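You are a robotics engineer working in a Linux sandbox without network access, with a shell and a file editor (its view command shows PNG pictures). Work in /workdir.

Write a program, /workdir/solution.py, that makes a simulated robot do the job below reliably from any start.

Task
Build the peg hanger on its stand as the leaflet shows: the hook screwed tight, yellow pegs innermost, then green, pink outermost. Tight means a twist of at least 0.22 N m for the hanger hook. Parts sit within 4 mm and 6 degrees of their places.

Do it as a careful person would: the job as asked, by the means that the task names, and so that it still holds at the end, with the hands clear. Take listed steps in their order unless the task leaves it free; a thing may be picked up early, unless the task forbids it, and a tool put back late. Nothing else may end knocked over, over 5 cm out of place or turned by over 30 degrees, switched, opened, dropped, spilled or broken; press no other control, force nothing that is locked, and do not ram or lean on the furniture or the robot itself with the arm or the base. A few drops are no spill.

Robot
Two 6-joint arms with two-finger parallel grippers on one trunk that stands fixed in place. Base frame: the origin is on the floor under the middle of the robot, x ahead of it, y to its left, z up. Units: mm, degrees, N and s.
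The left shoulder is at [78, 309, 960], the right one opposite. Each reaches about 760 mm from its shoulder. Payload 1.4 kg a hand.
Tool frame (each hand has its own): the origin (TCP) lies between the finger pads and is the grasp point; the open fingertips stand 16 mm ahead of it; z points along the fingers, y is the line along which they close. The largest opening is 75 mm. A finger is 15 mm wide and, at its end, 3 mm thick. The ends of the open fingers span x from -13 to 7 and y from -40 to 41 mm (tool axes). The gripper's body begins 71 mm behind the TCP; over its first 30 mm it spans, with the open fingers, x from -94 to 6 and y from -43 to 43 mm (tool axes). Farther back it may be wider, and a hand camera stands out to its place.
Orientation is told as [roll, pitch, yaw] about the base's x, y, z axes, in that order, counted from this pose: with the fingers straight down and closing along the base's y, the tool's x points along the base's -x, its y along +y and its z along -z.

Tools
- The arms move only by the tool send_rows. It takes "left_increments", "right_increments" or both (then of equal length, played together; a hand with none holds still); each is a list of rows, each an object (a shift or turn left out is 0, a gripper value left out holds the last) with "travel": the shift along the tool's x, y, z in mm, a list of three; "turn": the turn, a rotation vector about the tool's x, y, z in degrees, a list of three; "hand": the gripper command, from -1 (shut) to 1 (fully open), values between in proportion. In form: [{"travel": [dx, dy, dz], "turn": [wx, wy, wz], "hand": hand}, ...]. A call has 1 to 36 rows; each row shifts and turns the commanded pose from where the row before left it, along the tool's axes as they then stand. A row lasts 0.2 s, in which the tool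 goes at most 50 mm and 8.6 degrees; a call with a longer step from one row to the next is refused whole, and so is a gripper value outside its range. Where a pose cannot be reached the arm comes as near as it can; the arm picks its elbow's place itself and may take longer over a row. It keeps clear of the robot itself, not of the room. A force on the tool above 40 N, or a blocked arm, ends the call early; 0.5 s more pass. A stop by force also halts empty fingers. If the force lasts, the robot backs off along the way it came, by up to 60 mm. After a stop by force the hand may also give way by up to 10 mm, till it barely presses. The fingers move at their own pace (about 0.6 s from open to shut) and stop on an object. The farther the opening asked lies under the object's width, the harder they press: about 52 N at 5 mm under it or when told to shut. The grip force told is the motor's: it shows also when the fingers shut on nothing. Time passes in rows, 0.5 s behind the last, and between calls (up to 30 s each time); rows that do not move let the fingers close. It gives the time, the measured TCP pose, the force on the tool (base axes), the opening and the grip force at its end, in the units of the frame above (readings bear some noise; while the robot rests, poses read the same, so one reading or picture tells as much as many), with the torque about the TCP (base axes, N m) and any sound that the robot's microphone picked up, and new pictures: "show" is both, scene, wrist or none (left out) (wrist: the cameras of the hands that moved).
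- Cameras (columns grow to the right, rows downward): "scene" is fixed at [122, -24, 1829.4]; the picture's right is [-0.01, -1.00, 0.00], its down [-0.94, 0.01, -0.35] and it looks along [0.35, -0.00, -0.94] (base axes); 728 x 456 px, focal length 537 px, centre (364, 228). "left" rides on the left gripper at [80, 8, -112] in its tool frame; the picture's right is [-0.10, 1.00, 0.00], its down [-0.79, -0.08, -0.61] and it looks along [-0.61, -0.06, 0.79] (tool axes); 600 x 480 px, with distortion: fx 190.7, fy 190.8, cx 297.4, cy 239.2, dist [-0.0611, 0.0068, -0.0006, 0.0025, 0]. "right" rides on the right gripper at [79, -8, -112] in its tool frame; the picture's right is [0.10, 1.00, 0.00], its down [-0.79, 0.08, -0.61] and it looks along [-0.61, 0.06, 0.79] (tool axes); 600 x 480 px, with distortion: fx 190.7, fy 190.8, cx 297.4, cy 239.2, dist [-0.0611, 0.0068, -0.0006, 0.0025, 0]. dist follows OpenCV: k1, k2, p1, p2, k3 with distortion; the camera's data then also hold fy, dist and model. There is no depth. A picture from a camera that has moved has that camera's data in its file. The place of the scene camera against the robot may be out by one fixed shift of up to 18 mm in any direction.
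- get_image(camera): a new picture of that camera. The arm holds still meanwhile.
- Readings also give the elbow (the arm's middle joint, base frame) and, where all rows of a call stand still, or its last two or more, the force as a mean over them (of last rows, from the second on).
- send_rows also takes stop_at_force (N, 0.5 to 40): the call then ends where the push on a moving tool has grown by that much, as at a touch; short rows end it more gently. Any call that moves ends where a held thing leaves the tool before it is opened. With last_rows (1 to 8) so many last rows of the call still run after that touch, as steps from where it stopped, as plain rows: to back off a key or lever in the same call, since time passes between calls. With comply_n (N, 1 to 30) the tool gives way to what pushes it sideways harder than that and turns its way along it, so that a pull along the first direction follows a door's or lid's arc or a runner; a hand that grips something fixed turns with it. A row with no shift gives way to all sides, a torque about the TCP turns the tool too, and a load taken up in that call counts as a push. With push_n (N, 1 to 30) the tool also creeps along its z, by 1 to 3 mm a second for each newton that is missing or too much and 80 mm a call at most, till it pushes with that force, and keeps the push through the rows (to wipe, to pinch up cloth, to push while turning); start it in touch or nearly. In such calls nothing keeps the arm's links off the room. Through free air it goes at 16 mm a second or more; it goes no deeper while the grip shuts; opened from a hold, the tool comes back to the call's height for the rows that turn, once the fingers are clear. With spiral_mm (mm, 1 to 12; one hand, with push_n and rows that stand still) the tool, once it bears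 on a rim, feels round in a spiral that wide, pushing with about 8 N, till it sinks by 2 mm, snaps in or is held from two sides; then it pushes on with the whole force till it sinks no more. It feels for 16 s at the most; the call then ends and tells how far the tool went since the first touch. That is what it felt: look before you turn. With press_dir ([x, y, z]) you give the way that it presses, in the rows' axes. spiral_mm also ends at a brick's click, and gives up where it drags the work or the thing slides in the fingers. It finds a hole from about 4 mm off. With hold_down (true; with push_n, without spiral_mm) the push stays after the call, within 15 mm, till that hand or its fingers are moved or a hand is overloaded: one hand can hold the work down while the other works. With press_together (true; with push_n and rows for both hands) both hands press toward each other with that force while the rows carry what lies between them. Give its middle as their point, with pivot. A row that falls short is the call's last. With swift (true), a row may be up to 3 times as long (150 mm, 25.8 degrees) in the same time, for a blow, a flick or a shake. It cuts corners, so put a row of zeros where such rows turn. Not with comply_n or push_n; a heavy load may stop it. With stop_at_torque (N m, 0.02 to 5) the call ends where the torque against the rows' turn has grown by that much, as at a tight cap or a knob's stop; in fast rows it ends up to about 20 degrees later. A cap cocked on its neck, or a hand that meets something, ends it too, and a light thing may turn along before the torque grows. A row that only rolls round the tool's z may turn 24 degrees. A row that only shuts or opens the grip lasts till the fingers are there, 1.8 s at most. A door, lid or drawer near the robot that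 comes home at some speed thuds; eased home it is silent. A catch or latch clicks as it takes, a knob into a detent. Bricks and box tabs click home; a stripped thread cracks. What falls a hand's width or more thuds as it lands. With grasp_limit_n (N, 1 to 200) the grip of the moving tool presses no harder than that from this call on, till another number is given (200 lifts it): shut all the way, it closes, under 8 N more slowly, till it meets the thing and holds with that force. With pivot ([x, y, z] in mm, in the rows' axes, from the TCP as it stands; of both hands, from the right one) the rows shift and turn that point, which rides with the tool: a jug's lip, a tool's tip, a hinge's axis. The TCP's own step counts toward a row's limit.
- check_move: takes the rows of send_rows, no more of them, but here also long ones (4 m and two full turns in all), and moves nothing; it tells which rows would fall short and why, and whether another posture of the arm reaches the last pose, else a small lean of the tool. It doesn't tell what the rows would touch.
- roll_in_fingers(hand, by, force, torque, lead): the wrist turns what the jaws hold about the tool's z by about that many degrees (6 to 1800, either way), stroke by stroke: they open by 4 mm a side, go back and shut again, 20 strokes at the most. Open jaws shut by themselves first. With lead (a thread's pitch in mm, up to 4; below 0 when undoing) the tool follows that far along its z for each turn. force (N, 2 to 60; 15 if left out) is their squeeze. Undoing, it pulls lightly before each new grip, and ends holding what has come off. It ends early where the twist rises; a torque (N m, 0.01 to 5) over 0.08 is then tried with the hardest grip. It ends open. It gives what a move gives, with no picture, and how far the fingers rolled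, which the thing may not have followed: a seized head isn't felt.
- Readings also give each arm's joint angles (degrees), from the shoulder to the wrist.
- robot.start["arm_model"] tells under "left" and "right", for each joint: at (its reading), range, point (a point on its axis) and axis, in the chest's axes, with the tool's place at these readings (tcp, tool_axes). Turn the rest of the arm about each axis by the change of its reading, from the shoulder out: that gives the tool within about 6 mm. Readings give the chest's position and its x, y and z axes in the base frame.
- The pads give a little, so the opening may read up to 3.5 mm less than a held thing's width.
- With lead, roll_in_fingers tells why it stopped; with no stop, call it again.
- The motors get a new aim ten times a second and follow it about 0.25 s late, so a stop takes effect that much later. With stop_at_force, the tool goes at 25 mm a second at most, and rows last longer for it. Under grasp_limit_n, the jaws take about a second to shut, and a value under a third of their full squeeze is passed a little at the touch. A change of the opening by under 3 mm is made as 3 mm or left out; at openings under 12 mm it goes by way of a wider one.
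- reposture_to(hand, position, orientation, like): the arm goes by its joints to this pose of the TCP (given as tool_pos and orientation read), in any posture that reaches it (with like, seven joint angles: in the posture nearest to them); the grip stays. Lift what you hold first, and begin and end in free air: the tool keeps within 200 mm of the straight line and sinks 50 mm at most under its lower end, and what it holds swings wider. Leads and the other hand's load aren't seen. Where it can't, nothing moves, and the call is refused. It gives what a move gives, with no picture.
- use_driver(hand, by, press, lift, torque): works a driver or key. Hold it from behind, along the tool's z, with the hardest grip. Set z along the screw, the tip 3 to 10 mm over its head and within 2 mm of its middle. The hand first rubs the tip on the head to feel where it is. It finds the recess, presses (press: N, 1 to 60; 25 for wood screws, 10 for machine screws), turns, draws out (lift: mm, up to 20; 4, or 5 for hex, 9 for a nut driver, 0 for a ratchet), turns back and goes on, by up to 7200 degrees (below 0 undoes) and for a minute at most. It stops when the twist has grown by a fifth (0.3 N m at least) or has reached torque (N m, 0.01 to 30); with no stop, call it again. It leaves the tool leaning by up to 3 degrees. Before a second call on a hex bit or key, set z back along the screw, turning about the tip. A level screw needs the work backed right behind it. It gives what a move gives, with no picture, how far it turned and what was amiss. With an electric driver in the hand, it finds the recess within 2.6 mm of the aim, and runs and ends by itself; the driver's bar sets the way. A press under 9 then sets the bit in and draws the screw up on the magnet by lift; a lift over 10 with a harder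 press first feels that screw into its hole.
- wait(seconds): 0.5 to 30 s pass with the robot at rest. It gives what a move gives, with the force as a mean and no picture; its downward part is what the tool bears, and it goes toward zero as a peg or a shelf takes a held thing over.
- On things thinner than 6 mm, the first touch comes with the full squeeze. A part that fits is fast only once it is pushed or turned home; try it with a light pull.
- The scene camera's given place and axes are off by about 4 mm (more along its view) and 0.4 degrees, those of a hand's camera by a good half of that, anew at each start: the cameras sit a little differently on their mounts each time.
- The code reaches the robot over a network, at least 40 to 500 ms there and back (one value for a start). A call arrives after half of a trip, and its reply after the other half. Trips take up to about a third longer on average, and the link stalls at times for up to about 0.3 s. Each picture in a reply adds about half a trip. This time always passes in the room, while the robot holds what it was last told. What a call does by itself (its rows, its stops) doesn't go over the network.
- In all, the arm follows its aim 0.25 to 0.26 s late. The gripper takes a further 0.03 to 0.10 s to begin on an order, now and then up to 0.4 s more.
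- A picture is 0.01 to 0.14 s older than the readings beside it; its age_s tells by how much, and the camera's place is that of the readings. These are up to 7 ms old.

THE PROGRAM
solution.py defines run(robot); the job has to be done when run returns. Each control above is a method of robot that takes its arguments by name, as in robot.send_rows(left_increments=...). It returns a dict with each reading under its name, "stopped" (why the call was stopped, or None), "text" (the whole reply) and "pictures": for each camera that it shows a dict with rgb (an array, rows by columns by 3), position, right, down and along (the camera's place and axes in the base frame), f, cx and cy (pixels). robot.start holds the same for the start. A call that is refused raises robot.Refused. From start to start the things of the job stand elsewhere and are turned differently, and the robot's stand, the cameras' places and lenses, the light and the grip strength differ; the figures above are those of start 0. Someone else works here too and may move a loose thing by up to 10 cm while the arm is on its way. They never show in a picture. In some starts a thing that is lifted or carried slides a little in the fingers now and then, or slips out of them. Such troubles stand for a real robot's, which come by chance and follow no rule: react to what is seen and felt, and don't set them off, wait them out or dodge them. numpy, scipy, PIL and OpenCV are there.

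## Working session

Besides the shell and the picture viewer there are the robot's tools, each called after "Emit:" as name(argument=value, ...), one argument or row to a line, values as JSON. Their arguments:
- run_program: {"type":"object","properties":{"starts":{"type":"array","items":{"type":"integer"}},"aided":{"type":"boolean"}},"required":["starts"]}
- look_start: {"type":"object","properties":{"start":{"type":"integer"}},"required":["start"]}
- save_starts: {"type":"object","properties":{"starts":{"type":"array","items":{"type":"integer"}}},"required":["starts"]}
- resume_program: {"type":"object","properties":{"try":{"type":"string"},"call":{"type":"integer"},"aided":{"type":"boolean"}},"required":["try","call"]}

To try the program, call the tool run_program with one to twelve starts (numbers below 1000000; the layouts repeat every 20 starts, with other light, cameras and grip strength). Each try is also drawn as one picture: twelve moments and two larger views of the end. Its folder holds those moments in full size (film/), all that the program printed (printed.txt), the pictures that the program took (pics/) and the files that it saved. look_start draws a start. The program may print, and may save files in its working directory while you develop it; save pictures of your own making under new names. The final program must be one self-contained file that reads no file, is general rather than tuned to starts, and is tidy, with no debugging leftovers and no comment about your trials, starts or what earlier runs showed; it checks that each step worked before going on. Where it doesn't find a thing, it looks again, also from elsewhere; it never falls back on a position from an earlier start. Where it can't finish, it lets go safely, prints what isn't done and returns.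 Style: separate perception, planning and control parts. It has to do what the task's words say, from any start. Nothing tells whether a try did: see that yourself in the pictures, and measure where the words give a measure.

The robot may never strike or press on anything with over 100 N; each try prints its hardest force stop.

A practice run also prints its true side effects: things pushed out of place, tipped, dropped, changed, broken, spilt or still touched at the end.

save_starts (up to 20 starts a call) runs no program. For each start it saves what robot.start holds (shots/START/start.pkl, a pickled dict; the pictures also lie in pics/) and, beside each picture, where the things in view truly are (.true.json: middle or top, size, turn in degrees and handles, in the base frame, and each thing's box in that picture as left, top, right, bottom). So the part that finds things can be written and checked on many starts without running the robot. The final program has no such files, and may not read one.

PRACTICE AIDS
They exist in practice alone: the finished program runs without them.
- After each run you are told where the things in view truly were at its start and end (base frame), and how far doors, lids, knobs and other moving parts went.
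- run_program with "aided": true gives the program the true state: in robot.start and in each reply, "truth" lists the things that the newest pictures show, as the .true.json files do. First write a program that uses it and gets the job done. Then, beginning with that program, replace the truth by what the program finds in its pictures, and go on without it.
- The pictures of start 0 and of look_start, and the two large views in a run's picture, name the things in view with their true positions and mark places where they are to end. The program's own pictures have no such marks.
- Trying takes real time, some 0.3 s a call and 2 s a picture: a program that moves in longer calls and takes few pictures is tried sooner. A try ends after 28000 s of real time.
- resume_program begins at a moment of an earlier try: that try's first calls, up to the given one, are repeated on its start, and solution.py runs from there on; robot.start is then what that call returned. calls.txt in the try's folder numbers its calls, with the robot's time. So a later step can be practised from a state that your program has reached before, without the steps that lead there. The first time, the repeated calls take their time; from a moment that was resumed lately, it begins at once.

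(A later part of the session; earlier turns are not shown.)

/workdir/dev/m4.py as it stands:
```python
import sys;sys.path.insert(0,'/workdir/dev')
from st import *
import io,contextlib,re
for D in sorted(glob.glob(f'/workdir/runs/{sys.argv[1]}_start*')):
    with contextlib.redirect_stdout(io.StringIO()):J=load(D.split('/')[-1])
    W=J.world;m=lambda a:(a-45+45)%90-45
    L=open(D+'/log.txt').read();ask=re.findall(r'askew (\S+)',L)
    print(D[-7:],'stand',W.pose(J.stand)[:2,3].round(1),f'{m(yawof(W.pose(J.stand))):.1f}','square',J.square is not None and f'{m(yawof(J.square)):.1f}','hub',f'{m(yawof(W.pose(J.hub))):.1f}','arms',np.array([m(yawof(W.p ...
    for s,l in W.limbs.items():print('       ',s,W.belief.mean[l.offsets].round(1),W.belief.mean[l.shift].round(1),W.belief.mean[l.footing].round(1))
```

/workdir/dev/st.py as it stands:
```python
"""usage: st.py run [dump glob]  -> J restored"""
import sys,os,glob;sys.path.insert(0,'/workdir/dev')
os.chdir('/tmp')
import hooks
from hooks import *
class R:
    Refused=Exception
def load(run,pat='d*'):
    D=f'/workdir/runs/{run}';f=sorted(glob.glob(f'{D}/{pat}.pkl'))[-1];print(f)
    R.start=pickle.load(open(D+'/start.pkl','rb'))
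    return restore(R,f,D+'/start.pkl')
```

```bash
cd /workdir && cat src/c_perception.py
```

```text
# ======================================================================================
# Perception
# ======================================================================================

RANDOM = np.random.default_rng(0)
GOOD_FIT = 0.55
RESTING = np.array([1, 1, 0, 0, 0, 1.0])


def spread(shift, turn):
    return np.array([shift] * 3 + [turn] * 3, float)


class Edges:
    """The edges in an image and, for eight directions, how far each pixel is from one that faces that way."""

    def __init__(self, image):
        self.image, smooth = image, cv2.GaussianBlur(image, (0, 0), 0.9)
        gx, gy = cv2.Sobel(smooth, cv2.CV_32F, 1, 0), cv2.Sobel(smooth, cv2.CV_32F, 0, 1)
        channel = (gx * gx + gy * gy).argmax(2)[..., None]
        gx, gy = (np.take_along_axis(g, channel, 2)[..., 0] for g in (gx, gy))
        edges, angle = cv2.Canny(gx.astype(np.int16), gy.astype(np.int16), 22, 40, L2gradient=True) > 0, np.arctan2(gy, gx)
        others = [~edges | (np.abs(np.sin(angle - k * np.pi / 8)) > 0.36) for k in range(8)]
        self.distance = np.stack([cv2.distanceTransform(other.astype(np.uint8), cv2.DIST_L2, 3) for other in others])

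    def seek(self, pixels, normals, reach):
        """For each pixel, how far along its normal the likeliest edge lies, and whether there is one."""
        steps = np.arange(-reach - 1, reach + 1.01, 0.5)
        line = pixels[:, None] + steps[None, :, None] * normals[:, None]
        along = (normals[:, ::-1] * (1, -1))[:, None]
        profile = sum(cv2.remap(self.image, (line + side * along).astype(np.float32), None, cv2.INTER_CUBIC,
                                borderMode=cv2.BORDER_REPLICATE) for side in (-0.7, 0, 0.7)) / 3
        slope = norm(profile[:, 2:] - profile[:, :-2]) / np.sqrt(3)
        before, here, after, steps = slope[:, :-2], slope[:, 1:-1], slope[:, 2:], steps[2:-2]
        score = ((here >= before) & (here > after) & (here > 3)) * np.sqrt(here) * np.exp(-0.5 * (steps / (0.6 * reach)) ** 2)
        best = np.arange(len(pixels)), score.argmax(1)
        fine = 0.25 * (before - after)[best] / np.minimum((before - 2 * here + after)[best], -1e-6)
        return steps[best[1]] + fine, score[best] > 0


class View:
    """One picture with its lens, its edges and its colours; it is placed once a thing on the table was measured in it."""

    def __init__(self, camera, picture):
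        self.camera, self.placed = camera, False
        self.image = picture["rgb"].astype(np.float32)
        self.size = np.array(self.image.shape[1::-1])
        self.focal = np.array([picture["f"], picture.get("fy", picture["f"])])
        self.middle = np.array([picture["cx"], picture["cy"]]) - 0.5
        self.distortion = np.array(picture.get("dist", np.zeros(5)), float)
        axes = np.array([picture["right"], picture["down"], picture["along"]]).T
        self.told = self.pose = pose(nearest_rotation(axes), picture["position"])
        self.smooth = cv2.GaussianBlur(self.image, (0, 0), 0.9)
        self.colours = self.classify(self.table_colour())

    def project(self, points):
        local = apply(inverse(self.pose), points)
        flat = np.clip(local[..., :2] / np.maximum(local[..., 2:], 1), -2.2, 2.2)
        x, y = flat[..., 0], flat[..., 1]
        r = x * x + y * y
        k1, k2, p1, p2, k3 = self.distortion
        gain = 1 + r * (k1 + r * (k2 + r * k3))
        bent = [x * gain + 2 * p1 * x * y + p2 * (r + 2 * x * x), y * gain + p1 * (r + 2 * y * y) + 2 * p2 * x * y]
        return np.stack(bent, -1) * self.focal + self.middle

    def shows(self, points):
        local, pixels = apply(inverse(self.pose), points), self.project(points)
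        return ((local[..., 2] > 20) & (norm(local[..., :2]) < 2.1 * local[..., 2])
                & (pixels > 5).all(-1) & (pixels < self.size - 6).all(-1))

    def on_level(self, pixels, height):
        """Where the rays through these pixels meet a level plane; those that miss it go far off."""
        lens = np.array([[self.focal[0], 0, self.middle[0]], [0, self.focal[1], self.middle[1]], [0, 0, 1]])
        flat = cv2.undistortPointsIter(pixels.reshape(-1, 1, 2).astype(float), lens, self.distortion, None, None,
                                       (3, 30, 1e-8)).reshape(-1, 2)
        rays = np.c_[flat, np.ones(len(flat))] @ self.pose[:3, :3].T
        return self.pose[:3, 3] + rays * ((height - self.pose[2, 3]) / np.minimum(rays[:, 2], -1e-3))[:, None]

    def cells(self, points):
        """Row and column of each point."""
        pixels = np.clip(self.project(points) + 0.5, 0, self.size - 1).astype(int)
        return pixels[..., 1], pixels[..., 0]

    def edges(self):
        return Edges(self.image)

    def hue_edges(self):
        """The edges with differences of hue made stronger: a white part may be just as bright as the table."""
        return Edges(self.image + 1.7 * cv2.GaussianBlur(self.image - self.image.mean(2, keepdims=True), (0, 0), 0.75))

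    def table_colour(self):
        grid = np.stack(np.meshgrid(*np.linspace(*TABLE_AREA, 70).T, [TABLE]), -1).reshape(-1, 3)
        colours = self.smooth[self.cells(grid[self.shows(grid)])]
        red, green, blue = np.log(colours + 4).T
        beige = colours[(np.abs(red - green - 0.12) < 0.14) & (np.abs(blue - green + 0.3) < 0.17) & (green > 4)]
        return np.median(beige, axis=0) if len(beige) > 20 else np.array([160.0, 142, 110])

    def classify(self, table):
        """Masks of the parts' colours, judged against the table's so that the light drops out."""
        red, green, blue = np.moveaxis(np.log((self.smooth + 4) / (table + 4)), 2, 0)
        reddish, bluish = red - green, blue - green
        return {"blue": (reddish < -0.11) & (bluish > 0.34),
                "pink": (reddish > 0.28) & (bluish > 0.12),
                "green": (reddish < -0.3) & (bluish < 0.05),
                "yellow": (np.abs(reddish - 0.05) < 0.2) & (bluish < -0.45 - np.maximum(reddish - 0.12, 0) * 4),
                "wood": (reddish > 0.15) & (bluish < 0.05) & (bluish > -0.65),
                "white": (np.abs(reddish + 0.03) < 0.11) & (np.abs(bluish - 0.17) < 0.115) & (green > -0.55)}


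@dataclass
class Fit:
    """A part's pose in a picture; pull is the twist by which the guess held it back.

    Quality is the share of its edges that agree, seen the share that is in sight, and evidence their length.
    """
    pose: np.ndarray
    pull: np.ndarray
    covariance: np.ndarray
    quality: float
    seen: float
    evidence: float

    def beats(self, other, margin):
        return self.quality > other.quality + margin + 5 / self.evidence


@dataclass
class Features:
    """What a picture should show of a part, in the part's frame: edges, points within, and points just outside."""
    points: np.ndarray
    normals: np.ndarray
    weights: np.ndarray
    outer: np.ndarray
    core: np.ndarray
    halo: np.ndarray
    seen: float


def octant(normals):
    return np.round(np.arctan2(normals[..., 1], normals[..., 0]) * 8 / np.pi).astype(int) % 8


class Matcher:
    """Fits one part's shape to one picture, among bodies that may hide it."""

    def __init__(self, view, part, colour, screens, alike=()):
        self.view, self.part, self.body, self.mask = view, part, part.body, view.colours[colour]
        self.eye, self.screens, self.alike = view.pose[:3, 3], screens, alike
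        self.pale = colour == "white" and view.camera != "scene"
        self.edges = view.hue_edges if self.pale else view.edges

    def unhidden(self, points, screens=None):
        """Which of these points are in the picture and behind no other body."""
        clear = self.view.shows(points)
        rays = points - self.eye
        for body, place, grow in self.screens if screens is None else screens:
            centre = apply(place, body.centre) - self.eye
            nearest = np.clip(rays @ centre / (rays ** 2).sum(1), 0, 1)[:, None] * rays
            near = np.flatnonzero(clear & (norm(nearest - centre) < body.radius + grow))
            if len(near):
                back = inverse(place)
                clear[near] = ~body.hides(apply(back, self.eye), apply(back, points[near]), grow)
        return clear

    def features(self, place):
        eye = apply(inverse(place), self.eye)
        points, tangents = self.body.outline(eye)
        front = ~self.body.hides(eye, points, -0.15)
        points, tangents = points[front], tangents[front]
        clear = self.unhidden(apply(place, points))
        points, tangents = points[clear], tangents[clear]
        run = self.view.project(apply(place, points + 0.1 * tangents)) - self.view.project(apply(place, points))
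        weights = np.minimum(2, norm(run) * 10 * self.body.step / 3)
        core = self.body.core[self.unhidden(apply(place, self.body.core))]
        aside = unit(np.cross(points - eye, tangents)) * (norm(points - eye) * 3.5 / self.view.focal[0])[:, None]
        beyond = eye + 8 * (np.vstack([points + aside, points - aside]) - eye)
        outside = ~self.body.hides(eye, beyond, 0.7)
        beyond = RANDOM.permutation(beyond[outside])[:100]
        halo = eye + (beyond[self.unhidden(apply(place, beyond), self.alike)] - eye) / 8
        return Features(points, unit(run)[:, ::-1] * (-1, 1), weights, outside.reshape(2, -1).any(0), core, halo, clear.mean())

    def coloured(self, points):
        """The share of these points that show the part's colour."""
        return self.mask[self.view.cells(points)].sum(-1) / max(1, points.shape[-2])

    def search(self, place, covariance, features):
        """The best-looking pose within the given uncertainty, by repeated sampling."""
        weights = features.weights
        some = RANDOM.choice(len(weights), min(len(weights), 90), replace=False, p=weights / weights.sum())
        direction = octant(features.normals[some])
        root = np.linalg.cholesky(covariance)
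        blur = self.blur(place, covariance)
        draws = np.vstack([np.zeros(6), RANDOM.normal(size=(int(np.clip(150 * blur, 200, 2500)), 6))])
        for shrink in (0.4, 0.25, 0.15, 0.1, 0.06, 0.03):
            cap = np.clip(1.5 * blur * shrink, 2.5, 8)
            twists = draws @ root.T
            turns, origins = (rot(twists[:, 3:]) @ place[:3, :3]).transpose(0, 2, 1), place[:3, 3] + twists[:, None, :3]
            gaps = self.edges.distance[(direction, *self.view.cells(features.points[some] @ turns + origins))]
            cost = (np.minimum(gaps, cap).mean(1) / cap + 0.004 * (draws ** 2).sum(1)
                    + 0.5 * self.coloured(features.halo[:30] @ turns + origins)
                    - 0.5 * self.coloured(features.core[:24] @ turns + origins))
            best = draws[np.argsort(cost)[:15]]
            draws = np.vstack([best, np.repeat(best, 20, 0) + 1.3 * shrink * RANDOM.normal(size=(300, 6))])
        return nudge(place, root @ best[0])

    def slopes(self, place, points):
        """Pixels of these points, and how they move with a twist of the part."""
        pixels = self.view.project(apply(place, points))
        moved = [self.view.project(apply(nudge(place, 0.01 * axis), points)) for axis in np.eye(6)]
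        return pixels, np.stack([(other - pixels) / 0.01 for other in moved], -1)

    def blur(self, place, covariance):
        """The uncertainty in pixels."""
        slopes = self.slopes(place, self.body.core[:12])[1]
        return np.sqrt(np.einsum("nij,jk,nik->n", slopes, covariance, slopes).mean())

    def fit(self, guess, covariance):
        """The pose near a guess at which the edges agree best; None if too little is in sight."""
        place, features = guess, self.features(guess)
        covariance = covariance + 1e-4 * np.eye(6)
        if features.weights.sum() > 8 and self.blur(guess, covariance) > 1:
            place = self.search(guess, covariance, features)
            features = self.features(place)
        points, normals, weights = features.points, features.normals, features.weights
        if weights.sum() <= (8 if features.seen > 0.2 else 25):
            return None
        stiffness = np.linalg.inv(covariance)
        for reach in (2.5, 2, 1.5, 1.5):
            pixels, slopes = self.slopes(place, points)
            offsets, found = self.edges.seek(pixels, normals, reach)
            slopes = np.einsum("ni,nij->nj", normals, slopes)
            step, drift = np.zeros(6), between(guess, place)
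            for _ in range(4):
                trust = weights * found / (1 + ((offsets - slopes @ step) / (0.35 * reach)) ** 2) / 0.5 ** 2
                information = slopes.T @ (slopes * trust[:, None])
                step = np.linalg.solve(information + stiffness, slopes.T @ (trust * offsets) - stiffness @ drift)
            place = nudge(place, step)
        on_edge = self.edges.distance[(octant(normals), *self.view.cells(apply(place, points)))] < 1.5
        quality = np.average(on_edge & found & (np.abs(offsets - slopes @ step) < 0.9),
                             weights=weights * np.where(features.outer, 1, 0.35))
        if len(features.core) > 3:
            quality *= min(1, self.shade(place) + self.coloured(apply(place, features.core)))
        if len(features.halo) > 8:
            quality *= min(1, 1.2 - self.coloured(apply(place, features.halo)))
        information += 1e-3 * np.eye(6)
        drift = between(guess, place)
        unbiased = np.linalg.solve(information, stiffness @ drift)
        return Fit(place, unbiased, np.linalg.inv(information) + self.shape_doubt(place), quality, features.seen, weights.sum())

    def shade(self, place):
        """How much a lack of the part's colour is forgiven: white turns grey in the shadow of a hand."""
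        return np.interp(norm(place[:3, 3] - self.eye), (250, 350), (0.92, 0.75)) if self.pale else 0.5

    def unmistaken(self, fit):
        """The fit, or a clearly better one in a pose that looks much like it."""
        for place in [fit.pose @ other for other in self.part.lookalikes] if fit.quality < 0.8 else ():
            other = self.fit(place, self.leeway(place))
            fit = other if other and other.seen > 0.5 and other.beats(fit, 0.04) else fit
        return fit

    def contrast(self, place):
        """How sharply the picture changes across the part's edges if it has this pose."""
        features = self.features(place)
        pixels, aside = self.view.project(apply(place, features.points)), 0.7 * features.normals
        sides = cv2.remap(self.view.smooth, np.float32([pixels + aside, pixels - aside]), None, cv2.INTER_LINEAR)
        return np.average(np.sqrt(norm(sides[0] - sides[1])), weights=features.weights)

    def shape_doubt(self, place):
        """Covariance that stays however many edges agree, as shading and shape shift them all alike."""
        ray = apply(place, self.body.centre) - self.eye
        pixel = norm(ray) / self.view.focal[0]
        sideways, turn = 0.12 + 0.2 * pixel, 0.002 + 0.3 * pixel / self.body.radius
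        sigma = np.array([sideways, sideways, sideways + 0.7 * turn * norm(ray)] + [turn / RAD] * 3)
        root = carried(-place[:3, :3] @ self.body.centre) @ turned(facing(ray)) * sigma
        return root @ root.T

    def hunt(self, rests, slack, claimed, area, tries):
        """Fits of the part, about as it may rest, wherever its colour shows outside the claimed bodies; best first."""
        mask = cv2.morphologyEx(self.mask.astype(np.uint8), cv2.MORPH_OPEN, np.ones((2, 2)))
        pixels = np.argwhere(mask)[:, ::-1]
        guesses, scores = [], []
        for rest in rests if len(pixels) else ():
            middle = apply(rest, self.body.core).mean(0)
            spots = self.view.on_level(RANDOM.permutation(pixels)[:20000], TABLE + middle[2])
            spots = spots[((spots[:, :2] > area[0]) & (spots[:, :2] < area[1])).all(1)]
            spots = spots[np.unique((spots[:, :2] // (self.body.radius / 9)), axis=0, return_index=True)[1]]
            spots = spots[self.unhidden(spots) & self.unhidden(2 * spots - self.eye, claimed)]
            spots = RANDOM.permutation(spots)[:500]
            for base in self.part.stances(shifted(rest, -middle), np.clip(800 / self.body.radius, 8, 20)) if len(spots) else ():
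                scores.append(self.rough_scores(base, spots))
                guesses += [(base, spot) for spot in spots]
        fits, tried = [], []
        for index in np.argsort(-np.concatenate(scores))[:3000] if scores else ():
            guess = shifted(*guesses[index])
            marks = apply(guess, self.body.core[:8])
            if all(norm(marks - other).mean() > 0.35 * self.body.radius for other in tried):
                tried.append(marks)
                fits.append(self.fit(guess, self.leeway(guess) + np.diag(slack ** 2)))
                if len(tried) == tries:
                    break
        return sorted(map(self.unmistaken, filter(None, fits)), key=lambda fit: -fit.quality * min(1, 0.5 + fit.seen))

    def leeway(self, guess):
        """Covariance of a guess that comes from a hunt."""
        scatter = RESTING * spread(self.body.radius / 9 + 2, 7) + spread(0.012 * norm(guess[:3, 3] - self.eye), 1)
        return np.diag(scatter ** 2)

    def rough_scores(self, base, spots):
        """How well colour and edges agree if the part, turned as base, lay at each of these spots."""
        eye = apply(inverse(shifted(base, np.median(spots, axis=0))), self.eye)
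        points, tangents = self.body.outline(eye)
        some = RANDOM.permutation(len(points))[:140]
        some = some[~self.body.hides(eye, points[some], -0.15)]
        points = apply(base, points[some]) + spots[:, None]
        run = self.view.project(points + tangents[some] @ base[:3, :3].T) - self.view.project(points)
        direction = octant(run[..., ::-1] * (-1, 1))
        cap = np.maximum(3, self.view.focal[0] * self.body.radius / 6 / norm(spots - self.eye))[:, None]
        gaps = np.minimum(self.edges.distance[(direction, *self.view.cells(points))] / cap, 1).mean(1)
        return self.coloured(apply(base, self.body.core) + spots[:, None]) - gaps
```

```bash
cd /workdir && sed -n '985,1075p' runs/029_start80/log.txt | grep -v "  miss" | cut -c1-260; grep -h "JUDGE.*False" runs/029_start*/log.txt | cut -c1-120
```

```text
   see #275 | stand 0.88/0.6/90 1.0 X0 | hub 0.52/0.4/32 0.9 X3 | hook 0.67/1.0/124 1.3 X4 | arm 0.77/0.5/138 3.0 X14 | peg 0.78/0.8/91 0.9 X2 | peg 0.83/0.7/91 1.1 X8 | peg 0.65/0.8/120 0.4 X1 | arm 0.69/0.6/117 1.7 X4 | peg 0.75/0.8/80 0.7 X3 | peg 0.68/0.8/
[2236] INSPECT white hub [True, True, True, None]
[2236] INSPECT white hook [True, True, True, True]
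[2236] INSPECT blue arm [True, True, True, True]
[2236] INSPECT yellow peg [True, True, True, True]
[2236] JUDGE yellow peg [-0.24 -0.06  0.24] 0.44 True
[2236] INSPECT green peg [True, True, True, True]
[2236] JUDGE green peg [ 0.11 -0.1   0.1 ] 0.46 True
[2236] INSPECT pink peg [True, True, True, True]
[2236] JUDGE pink peg [-0.09  0.05  0.36] 0.43 True
[2236] INSPECT blue arm [True, None, True, True]
[2236] INSPECT yellow peg [True, True, None, True]
[2236] JUDGE yellow peg [-0.48 -0.01  0.47] 0.56 True
[2236] INSPECT green peg [None, True, True, True]
[2236] JUDGE green peg [ 0.34 -0.4   0.54] 0.67 True
[2236] INSPECT pink peg [None, True, True, None]
[2236] JUDGE pink peg [-0.92 -4.99 -5.16] 8.54 False
[2236] INSPECT blue arm [True, True, True, None]
[2236] INSPECT yellow peg [True, True, None, True]
[2236] JUDGE yellow peg [-0.14  0.01  0.27] 0.29 True
[2236] INSPECT green peg [True, True, True, True]
[2236] JUDGE green peg [-0.41 -0.1  -0.36] 2.63 True
[2236] INSPECT pink peg [True, True, None, None]
[2236] JUDGE pink peg [ 0.24 -0.2   0.58] 0.65 True
[2236] INSPECT blue arm [True, True, True, True]
[2236] INSPECT yellow peg [True, True, True, None]
[2236] JUDGE yellow peg [-0.22  0.18  0.36] 0.37 True
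[2236] INSPECT green peg [True, True, True, None]
[2236] JUDGE green peg [ 0.03 -0.22  0.27] 0.50 True
[2236] INSPECT pink peg [True, True, True, True]
[2236] JUDGE pink peg [0.   0.51 0.36] 0.32 True
[2236] DUMP d0805_hang_the_pink_pegs_6 call 805 real 1369 cpu 164
   see #276 | stand 0.96/0.6/64 0.4 X0 | leaflet 0.97/0.6/155 0.8 X2 | rack 0.92/1.0/343 0.6 X0 | hub 0.75/0.3/22 0.4 X1 | hook 0.74/1.0/99 0.3 X1 | arm 0.86/0.6/120 0.4 X2 | arm - | arm 0.74/0.4/54 0.5 X2 | arm 0.73/0.4/58 0.9 X3 | peg 0.71/0.2/21 0.7 X2 | pe
   see #277 | stand 0.81/0.5/41 1.0 X0 | leaflet 0.91/0.5/105 0.3 X1 | rack 0.89/0.9/456 0.7 X1 | hub - | hook - | arm 0.86/0.2/19 0.2 X1 | arm 0.53/0.3/17 0.7 X1 | arm 0.79/0.5/55 0.3 X1 | arm - | peg - | peg 0.81/0.2/11 0.5 X3 | peg 0.62/0.9/51 0.6 X1 | peg 
   see #278 | stand 0.98/0.5/62 0.9 X1 | leaflet 0.92/0.5/117 1.4 X7 | rack 0.93/0.7/387 0.7 X1 | hub 0.71/0.3/22 0.1 X0 | hook 0.77/0.5/63 0.2 X1 | arm 0.88/0.5/98 0.2 X2 | arm - | arm 0.89/0.5/68 0.2 X1 | arm 0.72/0.5/75 0.6 X2 | peg 0.71/0.7/75 0.6 X2 | peg
   see #279 | stand 0.91/0.6/64 0.6 X1 | leaflet 0.94/0.7/177 1.3 X6 | hub 0.39/0.3/23 0.1 X1 | hook 0.55/1.0/110 0.5 X1 | arm 0.26/0.4/53 0.3 X2 | arm 0.76/0.4/56 0.9 X9 | arm - | arm 0.76/0.5/116 0.6 X1 | peg 0.58/0.9/80 0.6 X9 | peg 0.48/0.9/62 0.6 X2 | peg
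   see #280 | stand 0.85/0.5/39 0.9 X1 | leaflet 0.89/0.4/85 0.5 X1 | hub - | hook - | arm 0.67/0.2/25 0.4 X2 | arm 0.68/0.6/60 0.8 X3 | arm 0.35/0.3/19 0.8 X2 | arm 0.64/0.2/22 0.5 X1 | peg - | peg 0.46/0.9/51 0.1 X1 | peg - | peg 0.10/0.4/24 0.3 X0 | peg 0.6
   see #281 | stand 0.93/0.5/65 0.8 X2 | leaflet 0.91/0.5/104 0.6 X5 | rack 0.67/0.8/234 1.2 X1 | hub 0.66/0.3/22 0.4 X1 | hook 0.45/0.5/55 0.6 X2 | arm 0.72/0.5/74 0.6 X4 | arm 0.69/0.5/70 0.6 X4 | arm - | arm 0.76/0.5/101 0.5 X2 | peg 0.67/0.9/86 0.7 X3 | pe
[2292] SETBACK no way to bring the pink peg to its place
[2292] DUMP d0819_hang_the_pink_pegs_7 call 819 real 1396 cpu 175
[2292] PLAN pink peg left -3.53 22.20 [627.14 103.72 877.81] [635.93 103.67 875.73] True [ 0.71  0.   -0.7 ]
   see #282 | stand 0.91/0.7/174 1.1 X0 | arm 0.69/0.6/137 1.6 X1 | peg 0.48/0.8/142 8.3 X14 | arm 0.66/0.4/82 0.8 X3 | arm 0.65/0.4/55 0.7 X1 | arm 0.88/0.3/134 1.9 X17 | hub 0.82/0.4/55 0.6 X3
[2299] pick [  9.67 -12.87 -39.33   0.3    0.14   0.03] [ 0.8   0.11 -1.15  0.    0.    0.  ]
   see #283 | stand 0.87/0.8/188 0.5 X0 | arm 0.75/0.6/155 0.9 X2 | peg 0.36/0.9/152 8.3 X6 | arm 0.53/0.2/31 4.0 X11 | arm - | arm 0.79/0.3/114 1.8 X8 | hub 0.86/0.4/67 0.9 X1
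[2304] pick [ 2.19 -1.56  0.25  0.07 -0.52 -0.14] [ 1.99 -0.88 -1.05  0.    0.    0.  ]
   see #284 | stand 0.88/0.7/189 1.0 X2 | arm 0.75/0.6/156 0.6 X0 | peg 0.43/0.9/162 7.3 X11 | arm 0.47/0.2/30 2.8 X6 | arm - | arm 0.79/0.2/108 1.4 X6 | hub 0.86/0.5/69 1.0 X1
[2311] pick [ 0.05 -1.09  1.09  0.02 -0.4  -0.15] [ 2.29 -1.14 -1.06  0.    0.    0.  ]
[2313] shut 0.00 22.20
   see peg 0.35/0.7/124 5.7 X25 | peg 0.46/0.7/129 5.1 X13 | peg 0.49/0.8/153 6.5 X15 | peg 0.60/0.7/131 6.2 X22 | peg 0.44/0.8/134 7.5 X22 | peg 0.43/0.7/134 5.8 X15 | peg 0.49/0.8/153 6.2 X13 | peg 0.59/0.7/128 5.8 X21
[2313] SETBACK the pink peg was missed by the fingers
[2313] DUMP d0827_hang_the_pink_pegs_8 call 827 real 1410 cpu 178
[2318] FIND ['pink peg']
   see #285 | peg 0.50/0.8/31 0.8 X1 | peg 0.52/0.8/33 0.9 X0 | peg 0.57/0.9/39 1.0 X1
[2327] JUDGE pink peg [-0.15 -0.5   0.05] 0.39 True
[2327] FOUND pink peg [638.63 100.75 875.12] [-0.03  0.01  1.  ] 132.97 seat
[2327] END
[1862] JUDGE green peg [ 4.77 -4.14  0.1 ] 0.27 False
[1824] JUDGE green peg [ 1.05 -4.84 -0.51] 2.96 False
[301] JUDGE blue arm [-1.86  2.21  4.61] 2.54 False
[1725] JUDGE green peg [ 4.14 -2.63  0.04] 1.47 False
[1772] JUDGE yellow peg [ 0.79  8.76 -3.71] 3.58 False
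[1203] JUDGE yellow peg [ 2.66 -3.06 -0.06] 0.28 False
[1539] JUDGE green peg [ 4.52 -3.02  0.74] 0.09 False
[1616] JUDGE green peg [ 3.36 -3.88 -0.22] 1.83 False
[1960] JUDGE pink peg [ 2.23 -3.71  0.07] 1.43 False
[185] JUDGE blue arm [ 3.44  1.47 12.57] 7.11 False
[1615] JUDGE green peg [ 4.81 -4.7   0.41] 1.17 False
[1955] JUDGE pink peg [ 4.91 -5.35  0.32] 1.68 False
[2236] JUDGE pink peg [-0.92 -4.99 -5.16] 8.54 False
[1605] JUDGE green peg [ 1.97 -7.06 -0.47] 2.37 False
[1986] JUDGE pink peg [ 2.3  -5.06 -0.23] 2.06 False
[207] JUDGE blue arm [3.45 1.43 8.87] 7.91 False
[1777] JUDGE green peg [ 4.9  -3.65  0.73] 0.32 False
[2125] JUDGE pink peg [ 2.56 -3.15  0.95] 1.76 False
[1527] JUDGE green peg [ 0.98 -4.55 -0.24] 1.97 False
```

```bash
cd /workdir && awk '/DUMP.*hang_the_pink_pegs_4/,/INSPECT white hub/' runs/029_start80/log.txt | grep -v "  miss" | cut -c1-330 | head -70; ls runs/029_start80/d*pink*
```

```text
[2078] DUMP d0744_hang_the_pink_pegs_4 call 744 real 1276 cpu 150
[2078] PLAN pink peg right -2.55 22.20 [ 554.46 -277.97  842.74] [ 638.   -104.01  874.73] True [ 0.71  0.02 -0.71]
   see #252 | stand 0.93/0.3/35 0.7 X3 | rack 0.94/0.7/259 0.4 X1 | peg 0.86/0.2/28 0.2 X7 | peg 0.69/0.2/49 1.4 X4
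[2084] pick [  9.5   10.74 -36.6   -0.51   0.08  -0.33] [0.09 0.15 0.07 0.   0.   0.  ]
   see #253 | stand - | rack 0.92/0.6/253 0.0 X1 | peg 0.73/0.2/30 0.4 X9 | peg 0.62/0.2/54 1.2 X6
[2088] pick [-1.73  2.3  -7.22 -0.22  0.52 -0.22] [0.03 0.32 0.12 0.   0.   0.  ]
   see #254 | stand - | rack 0.75/0.6/241 0.5 X1 | peg 0.71/0.2/30 0.6 X3 | peg 0.67/0.2/54 0.7 X3
[2092] pick [ 0.51  0.15  0.75 -0.37  0.07 -0.24] [-0.17  0.48  0.14  0.    0.    0.  ]
[2094] shut 22.00 22.20
[2097] draw 0 [0.61 1.22 4.48]
[2104] draw 0 [-0.74  1.    1.05] [0.0, 0.0, -0.5]
   see #255 | stand 0.94/0.7/84 0.8 X1 | peg 0.80/0.9/159 2.5 X3
[2108] grip [-0.69 -1.32 -0.44  0.77 -0.27 -0.49]
   see #256 | arm 0.91/0.5/219 0.8 X0 | arm 0.78/0.4/126 1.4 X2 | peg 0.75/0.9/160 0.1 X1
   see #257 | arm 0.93/0.5/233 1.1 X1 | arm 0.73/0.3/118 0.9 X2 | peg 0.74/0.9/161 0.3 X0
[2120] hover [-0.13  0.63 86.83] [ 0.19 -0.09  0.27]
   see #258 | arm 0.94/0.6/251 0.5 X1 | arm 0.74/0.3/111 0.6 X0 | hub - | peg 0.73/0.8/148 0.3 X0
[2124] sink 0 [-1.56  0.57 67.63] [0.27 0.31 1.  ] [-0.84 -0.87  0.02 -0.18  0.15 -0.58]
   see #259 | arm 0.88/0.6/266 1.2 X1 | arm 0.78/0.2/66 1.0 X2 | hub 0.93/0.1/36 0.1 X1 | peg 0.75/0.8/131 0.3 X1
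[2128] sink 0 [-0.74 -0.31 31.96] [ 0.19  0.07 -0.2 ] [ 0.62  0.68  0.21 -0.06 -0.05  0.3 ]
   see #260 | stand 0.94/0.1/48 1.3 X11 | arm 0.84/0.6/256 1.4 X4 | arm 0.79/0.3/74 0.9 X3 | hub 0.89/0.2/75 1.0 X3 | peg 0.74/0.8/144 0.2 X0
[2132] sink 0 [ 0.02 -0.05  0.59] [-0.34 -0.1   0.49] [-0.3  -0.24 -0.75  0.34  0.18 -0.12]
[2132] askew 0.36
   see #261 | stand - | arm 0.91/0.5/223 1.3 X1 | peg 0.78/0.8/126 1.1 X1 | arm 0.87/0.0/28 0.6 X2 | arm 0.82/0.3/58 0.3 X1 | hub 0.92/0.2/67 0.7 X4
[2139] PLACED pink peg [ 0.19 -0.19  0.38 -0.38 -0.27  0.77]
[2139] JUDGE pink peg [ 0.42 -0.09  0.65] 0.63 True
[2139] DUMP d0770_hang_the_pink_pegs_5 call 770 real 1315 cpu 154
[2139] PLAN pink peg right -1.79 22.20 [ 554.12 -324.07  842.76] [423.83 101.22 876.98] True [ 0.61  0.18 -0.77]
   see #262 | stand 0.90/0.3/32 0.6 X2 | rack 0.87/0.7/343 0.2 X0 | peg 0.77/0.3/39 0.7 X2 | peg -
[2145] pick [  5.91   9.82 -36.69  -0.06   0.35  -0.12] [-0.05  0.01  0.04  0.    0.    0.  ]
   see #263 | stand - | rack 0.87/0.7/354 0.8 X0 | peg 0.81/0.3/41 1.3 X4 | peg -
[2149] pick [-0.88  1.97 -3.89 -0.14  0.11  0.04] [-0.01 -0.15  0.08  0.    0.    0.  ]
   see #264 | stand - | rack 0.86/0.7/353 0.4 X0 | peg 0.66/0.2/41 0.9 X5 | peg -
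[2153] pick [-1.51  0.48  0.93 -0.34  0.09 -0.1 ] [-0.28 -0.04  0.11  0.    0.    0.  ]
[2155] shut 22.00 22.20
[2158] draw 0 [-0.8   0.48  1.52]
[2165] draw 0 [-1.64  0.4   0.35] [-0.4, -0.1, -0.5]
   see #265 | stand 0.92/0.7/72 0.7 X1 | peg 0.80/0.9/151 2.6 X3
[2169] grip [ 0.06 -0.33 -0.63 -1.14  0.98 -0.37]
   see #266 | stand 0.90/0.6/106 0.8 X2 | arm 0.86/0.6/170 1.4 X2 | arm 0.92/0.4/185 0.2 X1 | arm 0.58/0.4/53 0.5 X0 | arm 0.74/0.5/73 0.3 X1 | hub 0.69/0.4/43 0.2 X0 | peg 0.81/0.9/150 0.7 X0
   see #267 | stand 0.92/0.6/106 0.9 X2 | arm 0.84/0.6/157 0.5 X0 | arm 0.92/0.5/185 0.3 X0 | arm 0.62/0.4/50 0.3 X1 | arm 0.70/0.5/72 0.5 X1 | hub 0.83/0.4/42 0.3 X1 | peg 0.82/0.9/149 0.2 X0
[2181] hover [-0.38 -0.51 87.06] [-0.18 -0.31  0.13]
   see #268 | stand 0.91/0.6/110 1.6 X1 | arm 0.83/0.6/150 1.0 X0 | arm 0.91/0.4/186 0.5 X1 | arm 0.55/0.4/48 0.4 X0 | arm 0.73/0.5/72 0.3 X1 | hub 0.76/0.4/39 0.1 X1 | peg 0.78/0.9/144 0.2 X0
[2185] sink 0 [ 1.74 -0.68 68.48] [-0.28 -0.16 -0.48] [-1.   -0.99 -0.17 -0.   -0.09  0.52]
   see #269 | stand 0.94/0.7/117 1.0 X2 | arm 0.82/0.6/153 0.6 X1 | arm 0.90/0.5/183 0.4 X1 | arm 0.68/0.4/51 0.3 X0 | arm 0.72/0.4/57 0.6 X1 | hub 0.79/0.4/41 0.2 X1 | peg 0.82/0.7/121 0.1 X0
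[2189] sink 0 [-0.   -1.48 29.29] [-0.46  0.06 -0.04] [-0.31 -0.31  0.12  0.14 -0.01  0.18]
   see #270 | stand 0.91/0.7/125 1.0 X1 | arm 0.80/0.5/127 0.5 X0 | arm 0.91/0.4/159 1.4 X1 | arm 0.81/0.4/50 0.4 X1 | arm 0.67/0.3/39 0.2 X0 | hub 0.80/0.4/47 0.3 X0 | peg 0.85/0.7/121 0.2 X0
[2193] sink 0 [0.83 0.79 0.33] [ 0.06 -0.12  0.27] [-0.13  0.01 -0.4   0.02 -0.15  0.01]
[2193] askew 0.02
   see #271 | stand 0.94/0.7/112 0.6 X1 | arm 0.70/0.5/123 1.7 X2 | peg 0.80/0.8/108 0.7 X0 | arm 0.89/0.5/183 1.0 X1 | arm 0.66/0.4/51 0.5 X1 | arm 0.65/0.3/45 0.9 X1 | hub 0.68/0.4/40 0.3 X1
[2200] PLACED pink peg [ 2.13  2.3  -1.35 -0.26 -1.15 -0.6 ]
[2200] JUDGE pink peg [0.39 0.23 0.21] 0.51 True
[2200] DUMP d0795_check_the_hanger_1 call 795 real 1352 cpu 158
   see #272 | stand 0.92/0.7/95 0.9 X1 | hub 0.77/0.3/31 0.1 X0 | hook 0.73/1.0/133 1.0 X1 | arm 0.88/0.5/127 0.6 X1 | peg 0.71/0.8/87 0.3 X0 | peg 0.75/0.8/95 0.9 X1 | peg 0.86/0.8/100 0.3 X4 | arm 0.72/0.2/22 0.3 X0 | peg 0.62/0.4/28 0.7 X1 | peg 0.50/0.5/35 0.8 X1 | peg 0.49/0.4/26 0.2 X2 | arm 0.72/0.4/47 0.3 X0 | peg 0.73/0
   see #273 | stand 0.93/0.6/88 1.0 X3 | hub 0.65/0.4/32 0.2 X0 | hook 0.85/1.0/104 0.3 X1 | arm 0.68/0.4/59 0.9 X1 | peg 0.62/0.3/24 0.4 X1 | peg 0.80/0.8/66 0.8 X4 | peg 0.68/0.9/69 0.6 X1 | arm 0.54/0.4/33 0.1 X1 | peg 0.71/0.5/33 0.2 X0 | peg 0.81/0.6/40 0.5 X3 | peg 0.72/0.7/49 0.7 X3 | arm 0.83/0.5/110 0.2 X2 | peg 0.76/0.
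   see #274 | stand 0.85/0.6/94 0.6 X0 | hub 0.60/0.4/32 0.6 X2 | hook 0.59/1.0/142 1.3 X1 | arm 0.71/0.5/137 2.4 X12 | peg 0.60/0.8/105 0.7 X3 | peg 0.68/0.8/116 1.2 X5 | peg 0.71/0.8/121 0.3 X2 | arm 0.60/0.4/48 0.9 X3 | peg 0.37/0.5/47 0.7 X2 | peg 0.58/0.7/61 0.3 X10 | peg 0.69/0.5/37 7.4 X77 | arm 0.61/0.2/21 0.3 X1 | peg 0
   see #275 | stand 0.88/0.6/90 1.0 X0 | hub 0.52/0.4/32 0.9 X3 | hook 0.67/1.0/124 1.3 X4 | arm 0.77/0.5/138 3.0 X14 | peg 0.78/0.8/91 0.9 X2 | peg 0.83/0.7/91 1.1 X8 | peg 0.65/0.8/120 0.4 X1 | arm 0.69/0.6/117 1.7 X4 | peg 0.75/0.8/80 0.7 X3 | peg 0.68/0.8/89 1.0 X2 | peg 0.51/0.8/86 7.7 X29 | arm 0.52/0.4/35 0.4 X2 | peg 0.6
[2236] INSPECT white hub [True, True, True, None]
runs/029_start80/d0672_hang_the_pink_pegs_1.pkl
runs/029_start80/d0703_hang_the_pink_pegs_2.pkl
runs/029_start80/d0715_hang_the_pink_pegs_3.pkl
runs/029_start80/d0744_hang_the_pink_pegs_4.pkl
runs/029_start80/d0770_hang_the_pink_pegs_5.pkl
runs/029_start80/d0805_hang_the_pink_pegs_6.pkl
runs/029_start80/d0819_hang_the_pink_pegs_7.pkl
runs/029_start80/d0827_hang_the_pink_pegs_8.pkl
```

```bash
cd /workdir && for s in 63 78 81; do f=runs/029_start$s/log.txt; n=$(grep -n "JUDGE green.*False" $f | head -1 | cut -d: -f1); [ -n "$n" ] && { echo == $s; sed -n "$((n-16)),$((n+3))p" $f | grep -v "  miss" | cut -c1-250; }; done; python3 dev/m4.py 029 | grep -v "^   "
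```

```text
== 63
[1823] grip [-0.68  0.42 -1.53  0.11  0.18 -0.39]
   see #197 | stand - | arm 0.91/0.7/296 0.4 X0 | arm 0.81/0.6/137 0.4 X1 | arm 0.89/0.2/98 2.3 X7 | arm 0.80/0.7/104 0.7 X3 | hub 0.88/0.4/81 0.8 X2 | peg 0.83/0.9/202 1.5 X5
   see #198 | stand 1.00/0.1/27 4.3 X9 | arm 0.91/0.7/280 2.6 X4 | arm 0.80/0.6/138 0.7 X1 | arm 0.87/0.2/106 2.2 X6 | arm 0.78/0.6/97 0.5 X3 | hub 0.87/0.4/79 1.2 X2 | peg 0.81/0.9/201 0.8 X1
[1838] hover [-0.11  1.53 84.53] [0.61 0.39 0.23]
   see #199 | stand 0.86/0.1/52 3.3 X9 | arm 0.87/0.7/264 1.0 X1 | arm 0.82/0.6/129 0.4 X1 | arm 0.87/0.2/116 2.1 X5 | arm 0.78/0.6/81 0.4 X1 | hub 0.90/0.4/81 0.7 X3 | peg 0.82/0.9/192 0.6 X2
[1842] sink 0 [ 1.01 -1.45 71.7 ] [ 0.43  0.2  -0.44] [-0.37  0.16  0.05 -0.1  -0.16  0.13]
   see #200 | stand 0.79/0.4/128 1.4 X12 | arm 0.79/0.7/236 4.4 X20 | arm 0.36/0.3/44 0.2 X20 | arm 0.91/0.3/153 6.4 X32 | arm 0.64/0.4/45 2.5 X7 | hub 0.84/0.5/84 1.1 X15 | peg 0.79/0.8/162 0.7 X1
[1846] sink 0 [ 6.76 -1.38 35.9 ] [-0.03  0.21 -3.99] [-5.36  4.28  0.84  0.28 -0.27  3.87]
   see #201 | stand 0.78/0.7/238 0.7 X1 | arm 0.80/0.8/244 2.3 X5 | arm 0.70/0.5/74 1.3 X4 | arm 0.87/0.4/195 5.5 X92 | arm 0.78/0.5/64 0.7 X6 | hub 0.79/0.9/96 2.0 X10 | peg 0.90/0.8/176 0.6 X2
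[1851] sink 0 [ 6.87 -0.76  1.61] [ 0.69 -0.61 -4.17] [-4.84  4.83 -1.31 -0.42  0.54  4.05]
[1851] askew 2.80
   see #202 | stand 0.74/0.5/142 0.6 X0 | arm 0.78/0.7/196 2.3 X3 | peg 0.80/0.8/176 2.6 X2 | arm - | arm 0.83/0.5/196 5.9 X19 | arm 0.26/0.3/32 4.3 X12 | hub 0.82/0.5/74 0.7 X4
[1862] PLACED green peg [ 1.3  -2.02  0.56  0.04  0.17  1.37]
[1862] JUDGE green peg [ 4.77 -4.14  0.1 ] 0.27 False
[1862] DUMP d0634_hang_the_green_pegs_2 call 634 real 1056 cpu 109
== 78
   see #172 | peg 0.85/0.9/194 1.8 X1
[1507] grip [-0.06  0.69  0.   -0.91 -0.14  0.86]
   see #173 | stand - | arm 0.89/0.8/303 0.7 X1 | arm 0.79/0.7/143 0.5 X1 | arm 0.84/0.7/103 0.6 X1 | arm 0.92/0.2/96 1.5 X8 | hub 0.83/0.4/80 0.6 X2 | peg 0.83/0.9/198 1.2 X3
   see #174 | stand - | arm 0.84/0.8/293 0.3 X0 | arm 0.74/0.6/139 0.5 X1 | arm 0.77/0.6/95 0.3 X1 | arm 0.91/0.2/105 1.8 X5 | hub 0.88/0.4/83 0.5 X2 | peg 0.81/0.9/199 0.8 X1
[1518] hover [ 0.41 -0.18 86.22] [ 0.    0.3  -0.06]
   see #175 | stand 0.89/0.2/53 2.0 X6 | arm 0.81/0.8/258 1.2 X2 | arm 0.71/0.6/110 0.9 X1 | arm 0.66/0.5/73 0.1 X1 | arm 0.85/0.2/121 1.9 X5 | hub 0.88/0.4/81 0.6 X1 | peg 0.80/0.9/181 0.3 X1
[1522] sink 0 [-0.43  0.57 68.64] [ 0.03  0.3  -0.18] [-0.45 -0.08  0.2  -0.03 -0.1   0.07]
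   see #176 | stand 0.73/0.4/138 1.1 X9 | arm 0.85/0.8/236 5.0 X25 | arm - | arm - | arm 0.91/0.3/154 3.2 X3 | hub 0.82/0.5/80 1.6 X6 | peg 0.80/0.8/167 0.4 X1
[1526] sink 0 [ 6.21 -2.12 29.8 ] [-1.4  -0.33 -4.93] [-6.46  2.26  0.65  1.71  0.93  4.8 ]
   see #177 | stand 0.73/0.7/231 0.6 X3 | arm 0.80/0.8/229 3.3 X10 | arm 0.67/0.5/79 3.4 X10 | arm 0.69/0.5/59 1.3 X8 | arm 0.76/0.5/201 3.5 X11 | hub 0.86/0.8/93 0.7 X6 | peg 0.83/0.8/178 0.4 X1
[1530] sink 0 [ 5.97 -0.71  1.77] [-0.24 -1.01 -2.97] [-3.34  1.35 -1.28  0.19  0.88  2.6 ]
[1530] askew 1.84
   see #178 | stand 0.73/0.5/140 1.2 X3 | arm 0.87/0.7/199 2.1 X2 | peg 0.74/0.9/179 1.5 X1 | arm - | arm - | arm 0.96/0.4/192 1.1 X11 | hub 0.85/0.5/72 1.1 X3
[1539] PLACED green peg [ 1.28 -2.3   0.64  0.91  0.88 -0.47]
[1539] JUDGE green peg [ 4.52 -3.02  0.74] 0.09 False
[1539] DUMP d0553_hang_the_green_pegs_2 call 553 real 921 cpu 97
== 81
[1571] grip [-1.96  1.41 -1.54 -0.1  -0.4   2.  ]
   see #182 | stand 0.89/0.2/60 2.3 X6 | arm 0.90/0.8/284 0.9 X1 | arm 0.77/0.6/88 0.6 X2 | arm 0.95/0.4/181 0.7 X13 | arm 0.72/0.6/83 0.3 X2 | hub 0.87/0.4/59 0.4 X2 | peg 0.80/0.9/192 0.7 X2
   see #183 | stand 0.87/0.3/73 1.8 X7 | arm 0.90/0.8/272 1.1 X1 | arm 0.71/0.6/86 0.5 X1 | arm 0.93/0.4/178 0.8 X10 | arm 0.78/0.6/84 0.2 X1 | hub 0.87/0.4/60 0.4 X1 | peg 0.80/0.9/191 1.2 X2
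[1585] hover [ 0.6   1.06 85.16] [ 0.32  0.53 -0.26]
   see #184 | stand 0.87/0.3/92 1.3 X7 | arm 0.86/0.7/239 0.9 X1 | arm 0.68/0.6/81 0.4 X0 | arm 0.93/0.4/192 2.0 X7 | arm 0.60/0.5/68 0.3 X1 | hub 0.86/0.4/60 0.4 X2 | peg 0.77/0.9/178 0.6 X1
[1588] sink 0 [-0.67 -1.32 69.68] [ 0.09  0.58 -0.39] [-0.59  0.35  0.21  0.02 -0.04  0.4 ]
   see #185 | stand 0.86/0.7/180 1.1 X1 | arm 0.79/0.8/216 0.7 X1 | arm 0.52/0.3/45 3.1 X24 | arm 0.87/0.5/212 4.3 X15 | arm 0.72/0.4/46 1.0 X5 | hub 0.87/0.5/67 0.4 X1 | peg 0.75/0.8/153 0.4 X1
[1592] sink 0 [-0.27 -1.67 32.1 ] [ 0.2   0.42 -0.16] [-0.13  0.21 -0.14  0.02  0.15  0.31]
   see #186 | stand 0.80/0.8/190 0.5 X0 | arm 0.79/0.8/214 7.3 X16 | arm 0.86/0.5/63 2.1 X8 | arm 0.86/0.6/233 3.8 X14 | arm 0.93/0.4/52 1.0 X6 | hub 0.90/0.8/90 1.7 X9 | peg 0.84/0.8/168 0.8 X8
[1596] sink 0 [ 6.9  -1.9   0.92] [ 0.61  0.12 -3.93] [-4.87  5.07 -0.45 -0.4  -0.    3.94]
[1596] askew 1.38
   see #187 | stand 0.88/0.7/178 0.9 X0 | arm 0.86/0.7/179 3.1 X3 | peg 0.79/0.9/167 2.5 X3 | arm 0.60/0.2/28 2.2 X19 | arm 0.91/0.6/232 2.1 X15 | arm 0.62/0.3/31 0.4 X1 | hub 0.91/0.5/60 0.1 X1
[1605] PLACED green peg [ 0.2  -5.38 -0.52  2.18  1.14 -0.64]
[1605] JUDGE green peg [ 1.97 -7.06 -0.47] 2.37 False
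[1605] DUMP d0595_hang_the_green_pegs_2 call 595 real 974 cpu 103
start63 stand [534.1  -0.6] -0.2 square 1.1 hub 1.6 arms [1.5 2.3 1.7 1.1] -0.1 0.4 0.6 -0.2 2.8 -0.8 -2.3 -0.0 0.3 0.1 0.2 0.3
start67 stand [534.9   0.3] -2.3 square -0.2 hub 0.2 arms [-0.3 -1.7 -0.2  0.1] 0.2 1.2 0.0 1.5 4.6 -0.3 -0.6 -0.5 0.0 0.5 -0.2 -0.1
start71 stand [534.6   1.3] -1.7 square 1.2 hub 0.1 arms [1.  0.6 0.9 0.1] 0.0 -0.0 1.7 -1.1 0.6 -0.2 -0.8 -0.7 0.1 0.5 1.1 0.7 0.1
start75 stand [535.1  -1.5] -1.9 square 0.6 hub 1.9 arms [1.2 0.9 1.7 0.4] -1.6 -2.1 0.2 0.8 1.4 -2.5 -1.6 0.2 -0.1 0.8 -0.8 -1.4
start78 stand [532.9  -2.8] -1.9 square -0.2 hub 0.8 arms [0.7 0.5 0.5 0.7] 0.2 -1.1 -0.6 0.3 1.8 0.4 0.0 1.0 1.5 0.0 -0.6 1.0
start79 stand [533.3   1.3] -1.2 square 0.3 hub 1.4 arms [1.  1.  1.3 1.4] 0.1 0.2 1.8 0.5 3.9 0.2 -0.8 0.7 0.8 0.6 -0.9 0.5
start80 stand [530.8  -0.9] -1.5 square 1.0 hub -0.8 arms [-0.4 -1.5 -1.1 -0.3] 1.4 1.8 -1.7 0.4 1.8 -0.5 -1.0 0.3 1.6 0.3 0.3 0.0
start81 stand [535.    0.2] -0.7 square 0.8 hub 1.3 arms [1.4 1.2 1.2 1. ] -2.2 1.6 1.6 -0.5 1.3 1.2 -0.7 2.0 1.9 -1.0 1.4 -0.0
start82 stand [532.9  -1.7] -2.9 square 0.5 hub 0.4 arms [ 0.3 -0.3  0.3  0.3] -2.5 -0.9 -1.4 -0.1 1.7 1.2 -1.7 -0.4 -0.4 0.3 -0.5 -0.6
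start83 stand [535.    0.1] -0.4 square 0.3 hub 2.2 arms [1.5 1.7 1.6 1.1] 1.1 -1.4 -0.5 2.0 3.6 0.2 -0.4 0.9 0.2 -0.7 -0.1 0.9
start86 stand [533.7   1.6] -0.8 square 1.8 hub 2.4 arms [1.3 2.6 2.1 2. ] -1.4 -4.6 -0.9 -1.6 0.4 -0.8 -1.3 0.9 0.4 0.5 -0.0 -0.0
start92 stand [530.5   0.5] -1.4 square 1.3 hub 1.4 arms [1.1 1.2 0.  1.6] -0.7 -1.9 0.3 -0.4 0.1 -0.2 0.4 0.3 0.5 0.0 -0.1 -0.6
```

```bash
cd /workdir && cat dev/vw.py | head -40; python3 dev/vw.py 2 1.5 60,60,540,480 runs/029_start63 199 200 201 202
```

```text
"""usage: vw.py cols scale crop dir n n n...  (n: overlay, nr: raw), crop in 1x upright pixels"""
import sys;sys.path.insert(0,'/workdir/dev')
from lib import *
cols,sc=int(sys.argv[1]),float(sys.argv[2]);c=[int(x) for x in sys.argv[3].split(',')];ims=[];D=sys.argv[4]
for n in sys.argv[5:]:
    if '.' in n:im=cv2.imread(f'{D}/{n}')[...,::-1];im=cv2.resize(im,None,fx=sc,fy=sc,interpolation=cv2.INTER_CUBIC)
    else:
        v,d=loadview(f"{D}/v{int(n.rstrip('r')):03d}.pkl");im=cv2.resize(d['rgb'],None,fx=sc,fy=sc,interpolation=cv2.INTER_CUBIC)
        for i,(name,col,M,h,u) in enumerate(d['things']):
            if u and n[-1]!='r':
                for p in v.project(apply(M,Matcher(v,PARTS[name],col,screens_of(d,i)).features(M).points)):cv2.circle(im,tuple(np.round(((p+.5)*sc-.5)*16).astype(int)),10,(255,0,0),-1,cv2.LINE_AA,4)
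        if v.camera!='scene':im=im[::-1,::-1]
    im=np.ascontiguousarray(im[int(c[1]*sc):int(c[3]*sc),int(c[0]*sc):int(c[2]*sc)]);cv2.putText(im,n,(3,14),0,.5,(255,0,0),1);ims.append(im)
tile(ims,cols,'/workdir/v/a.png')
```

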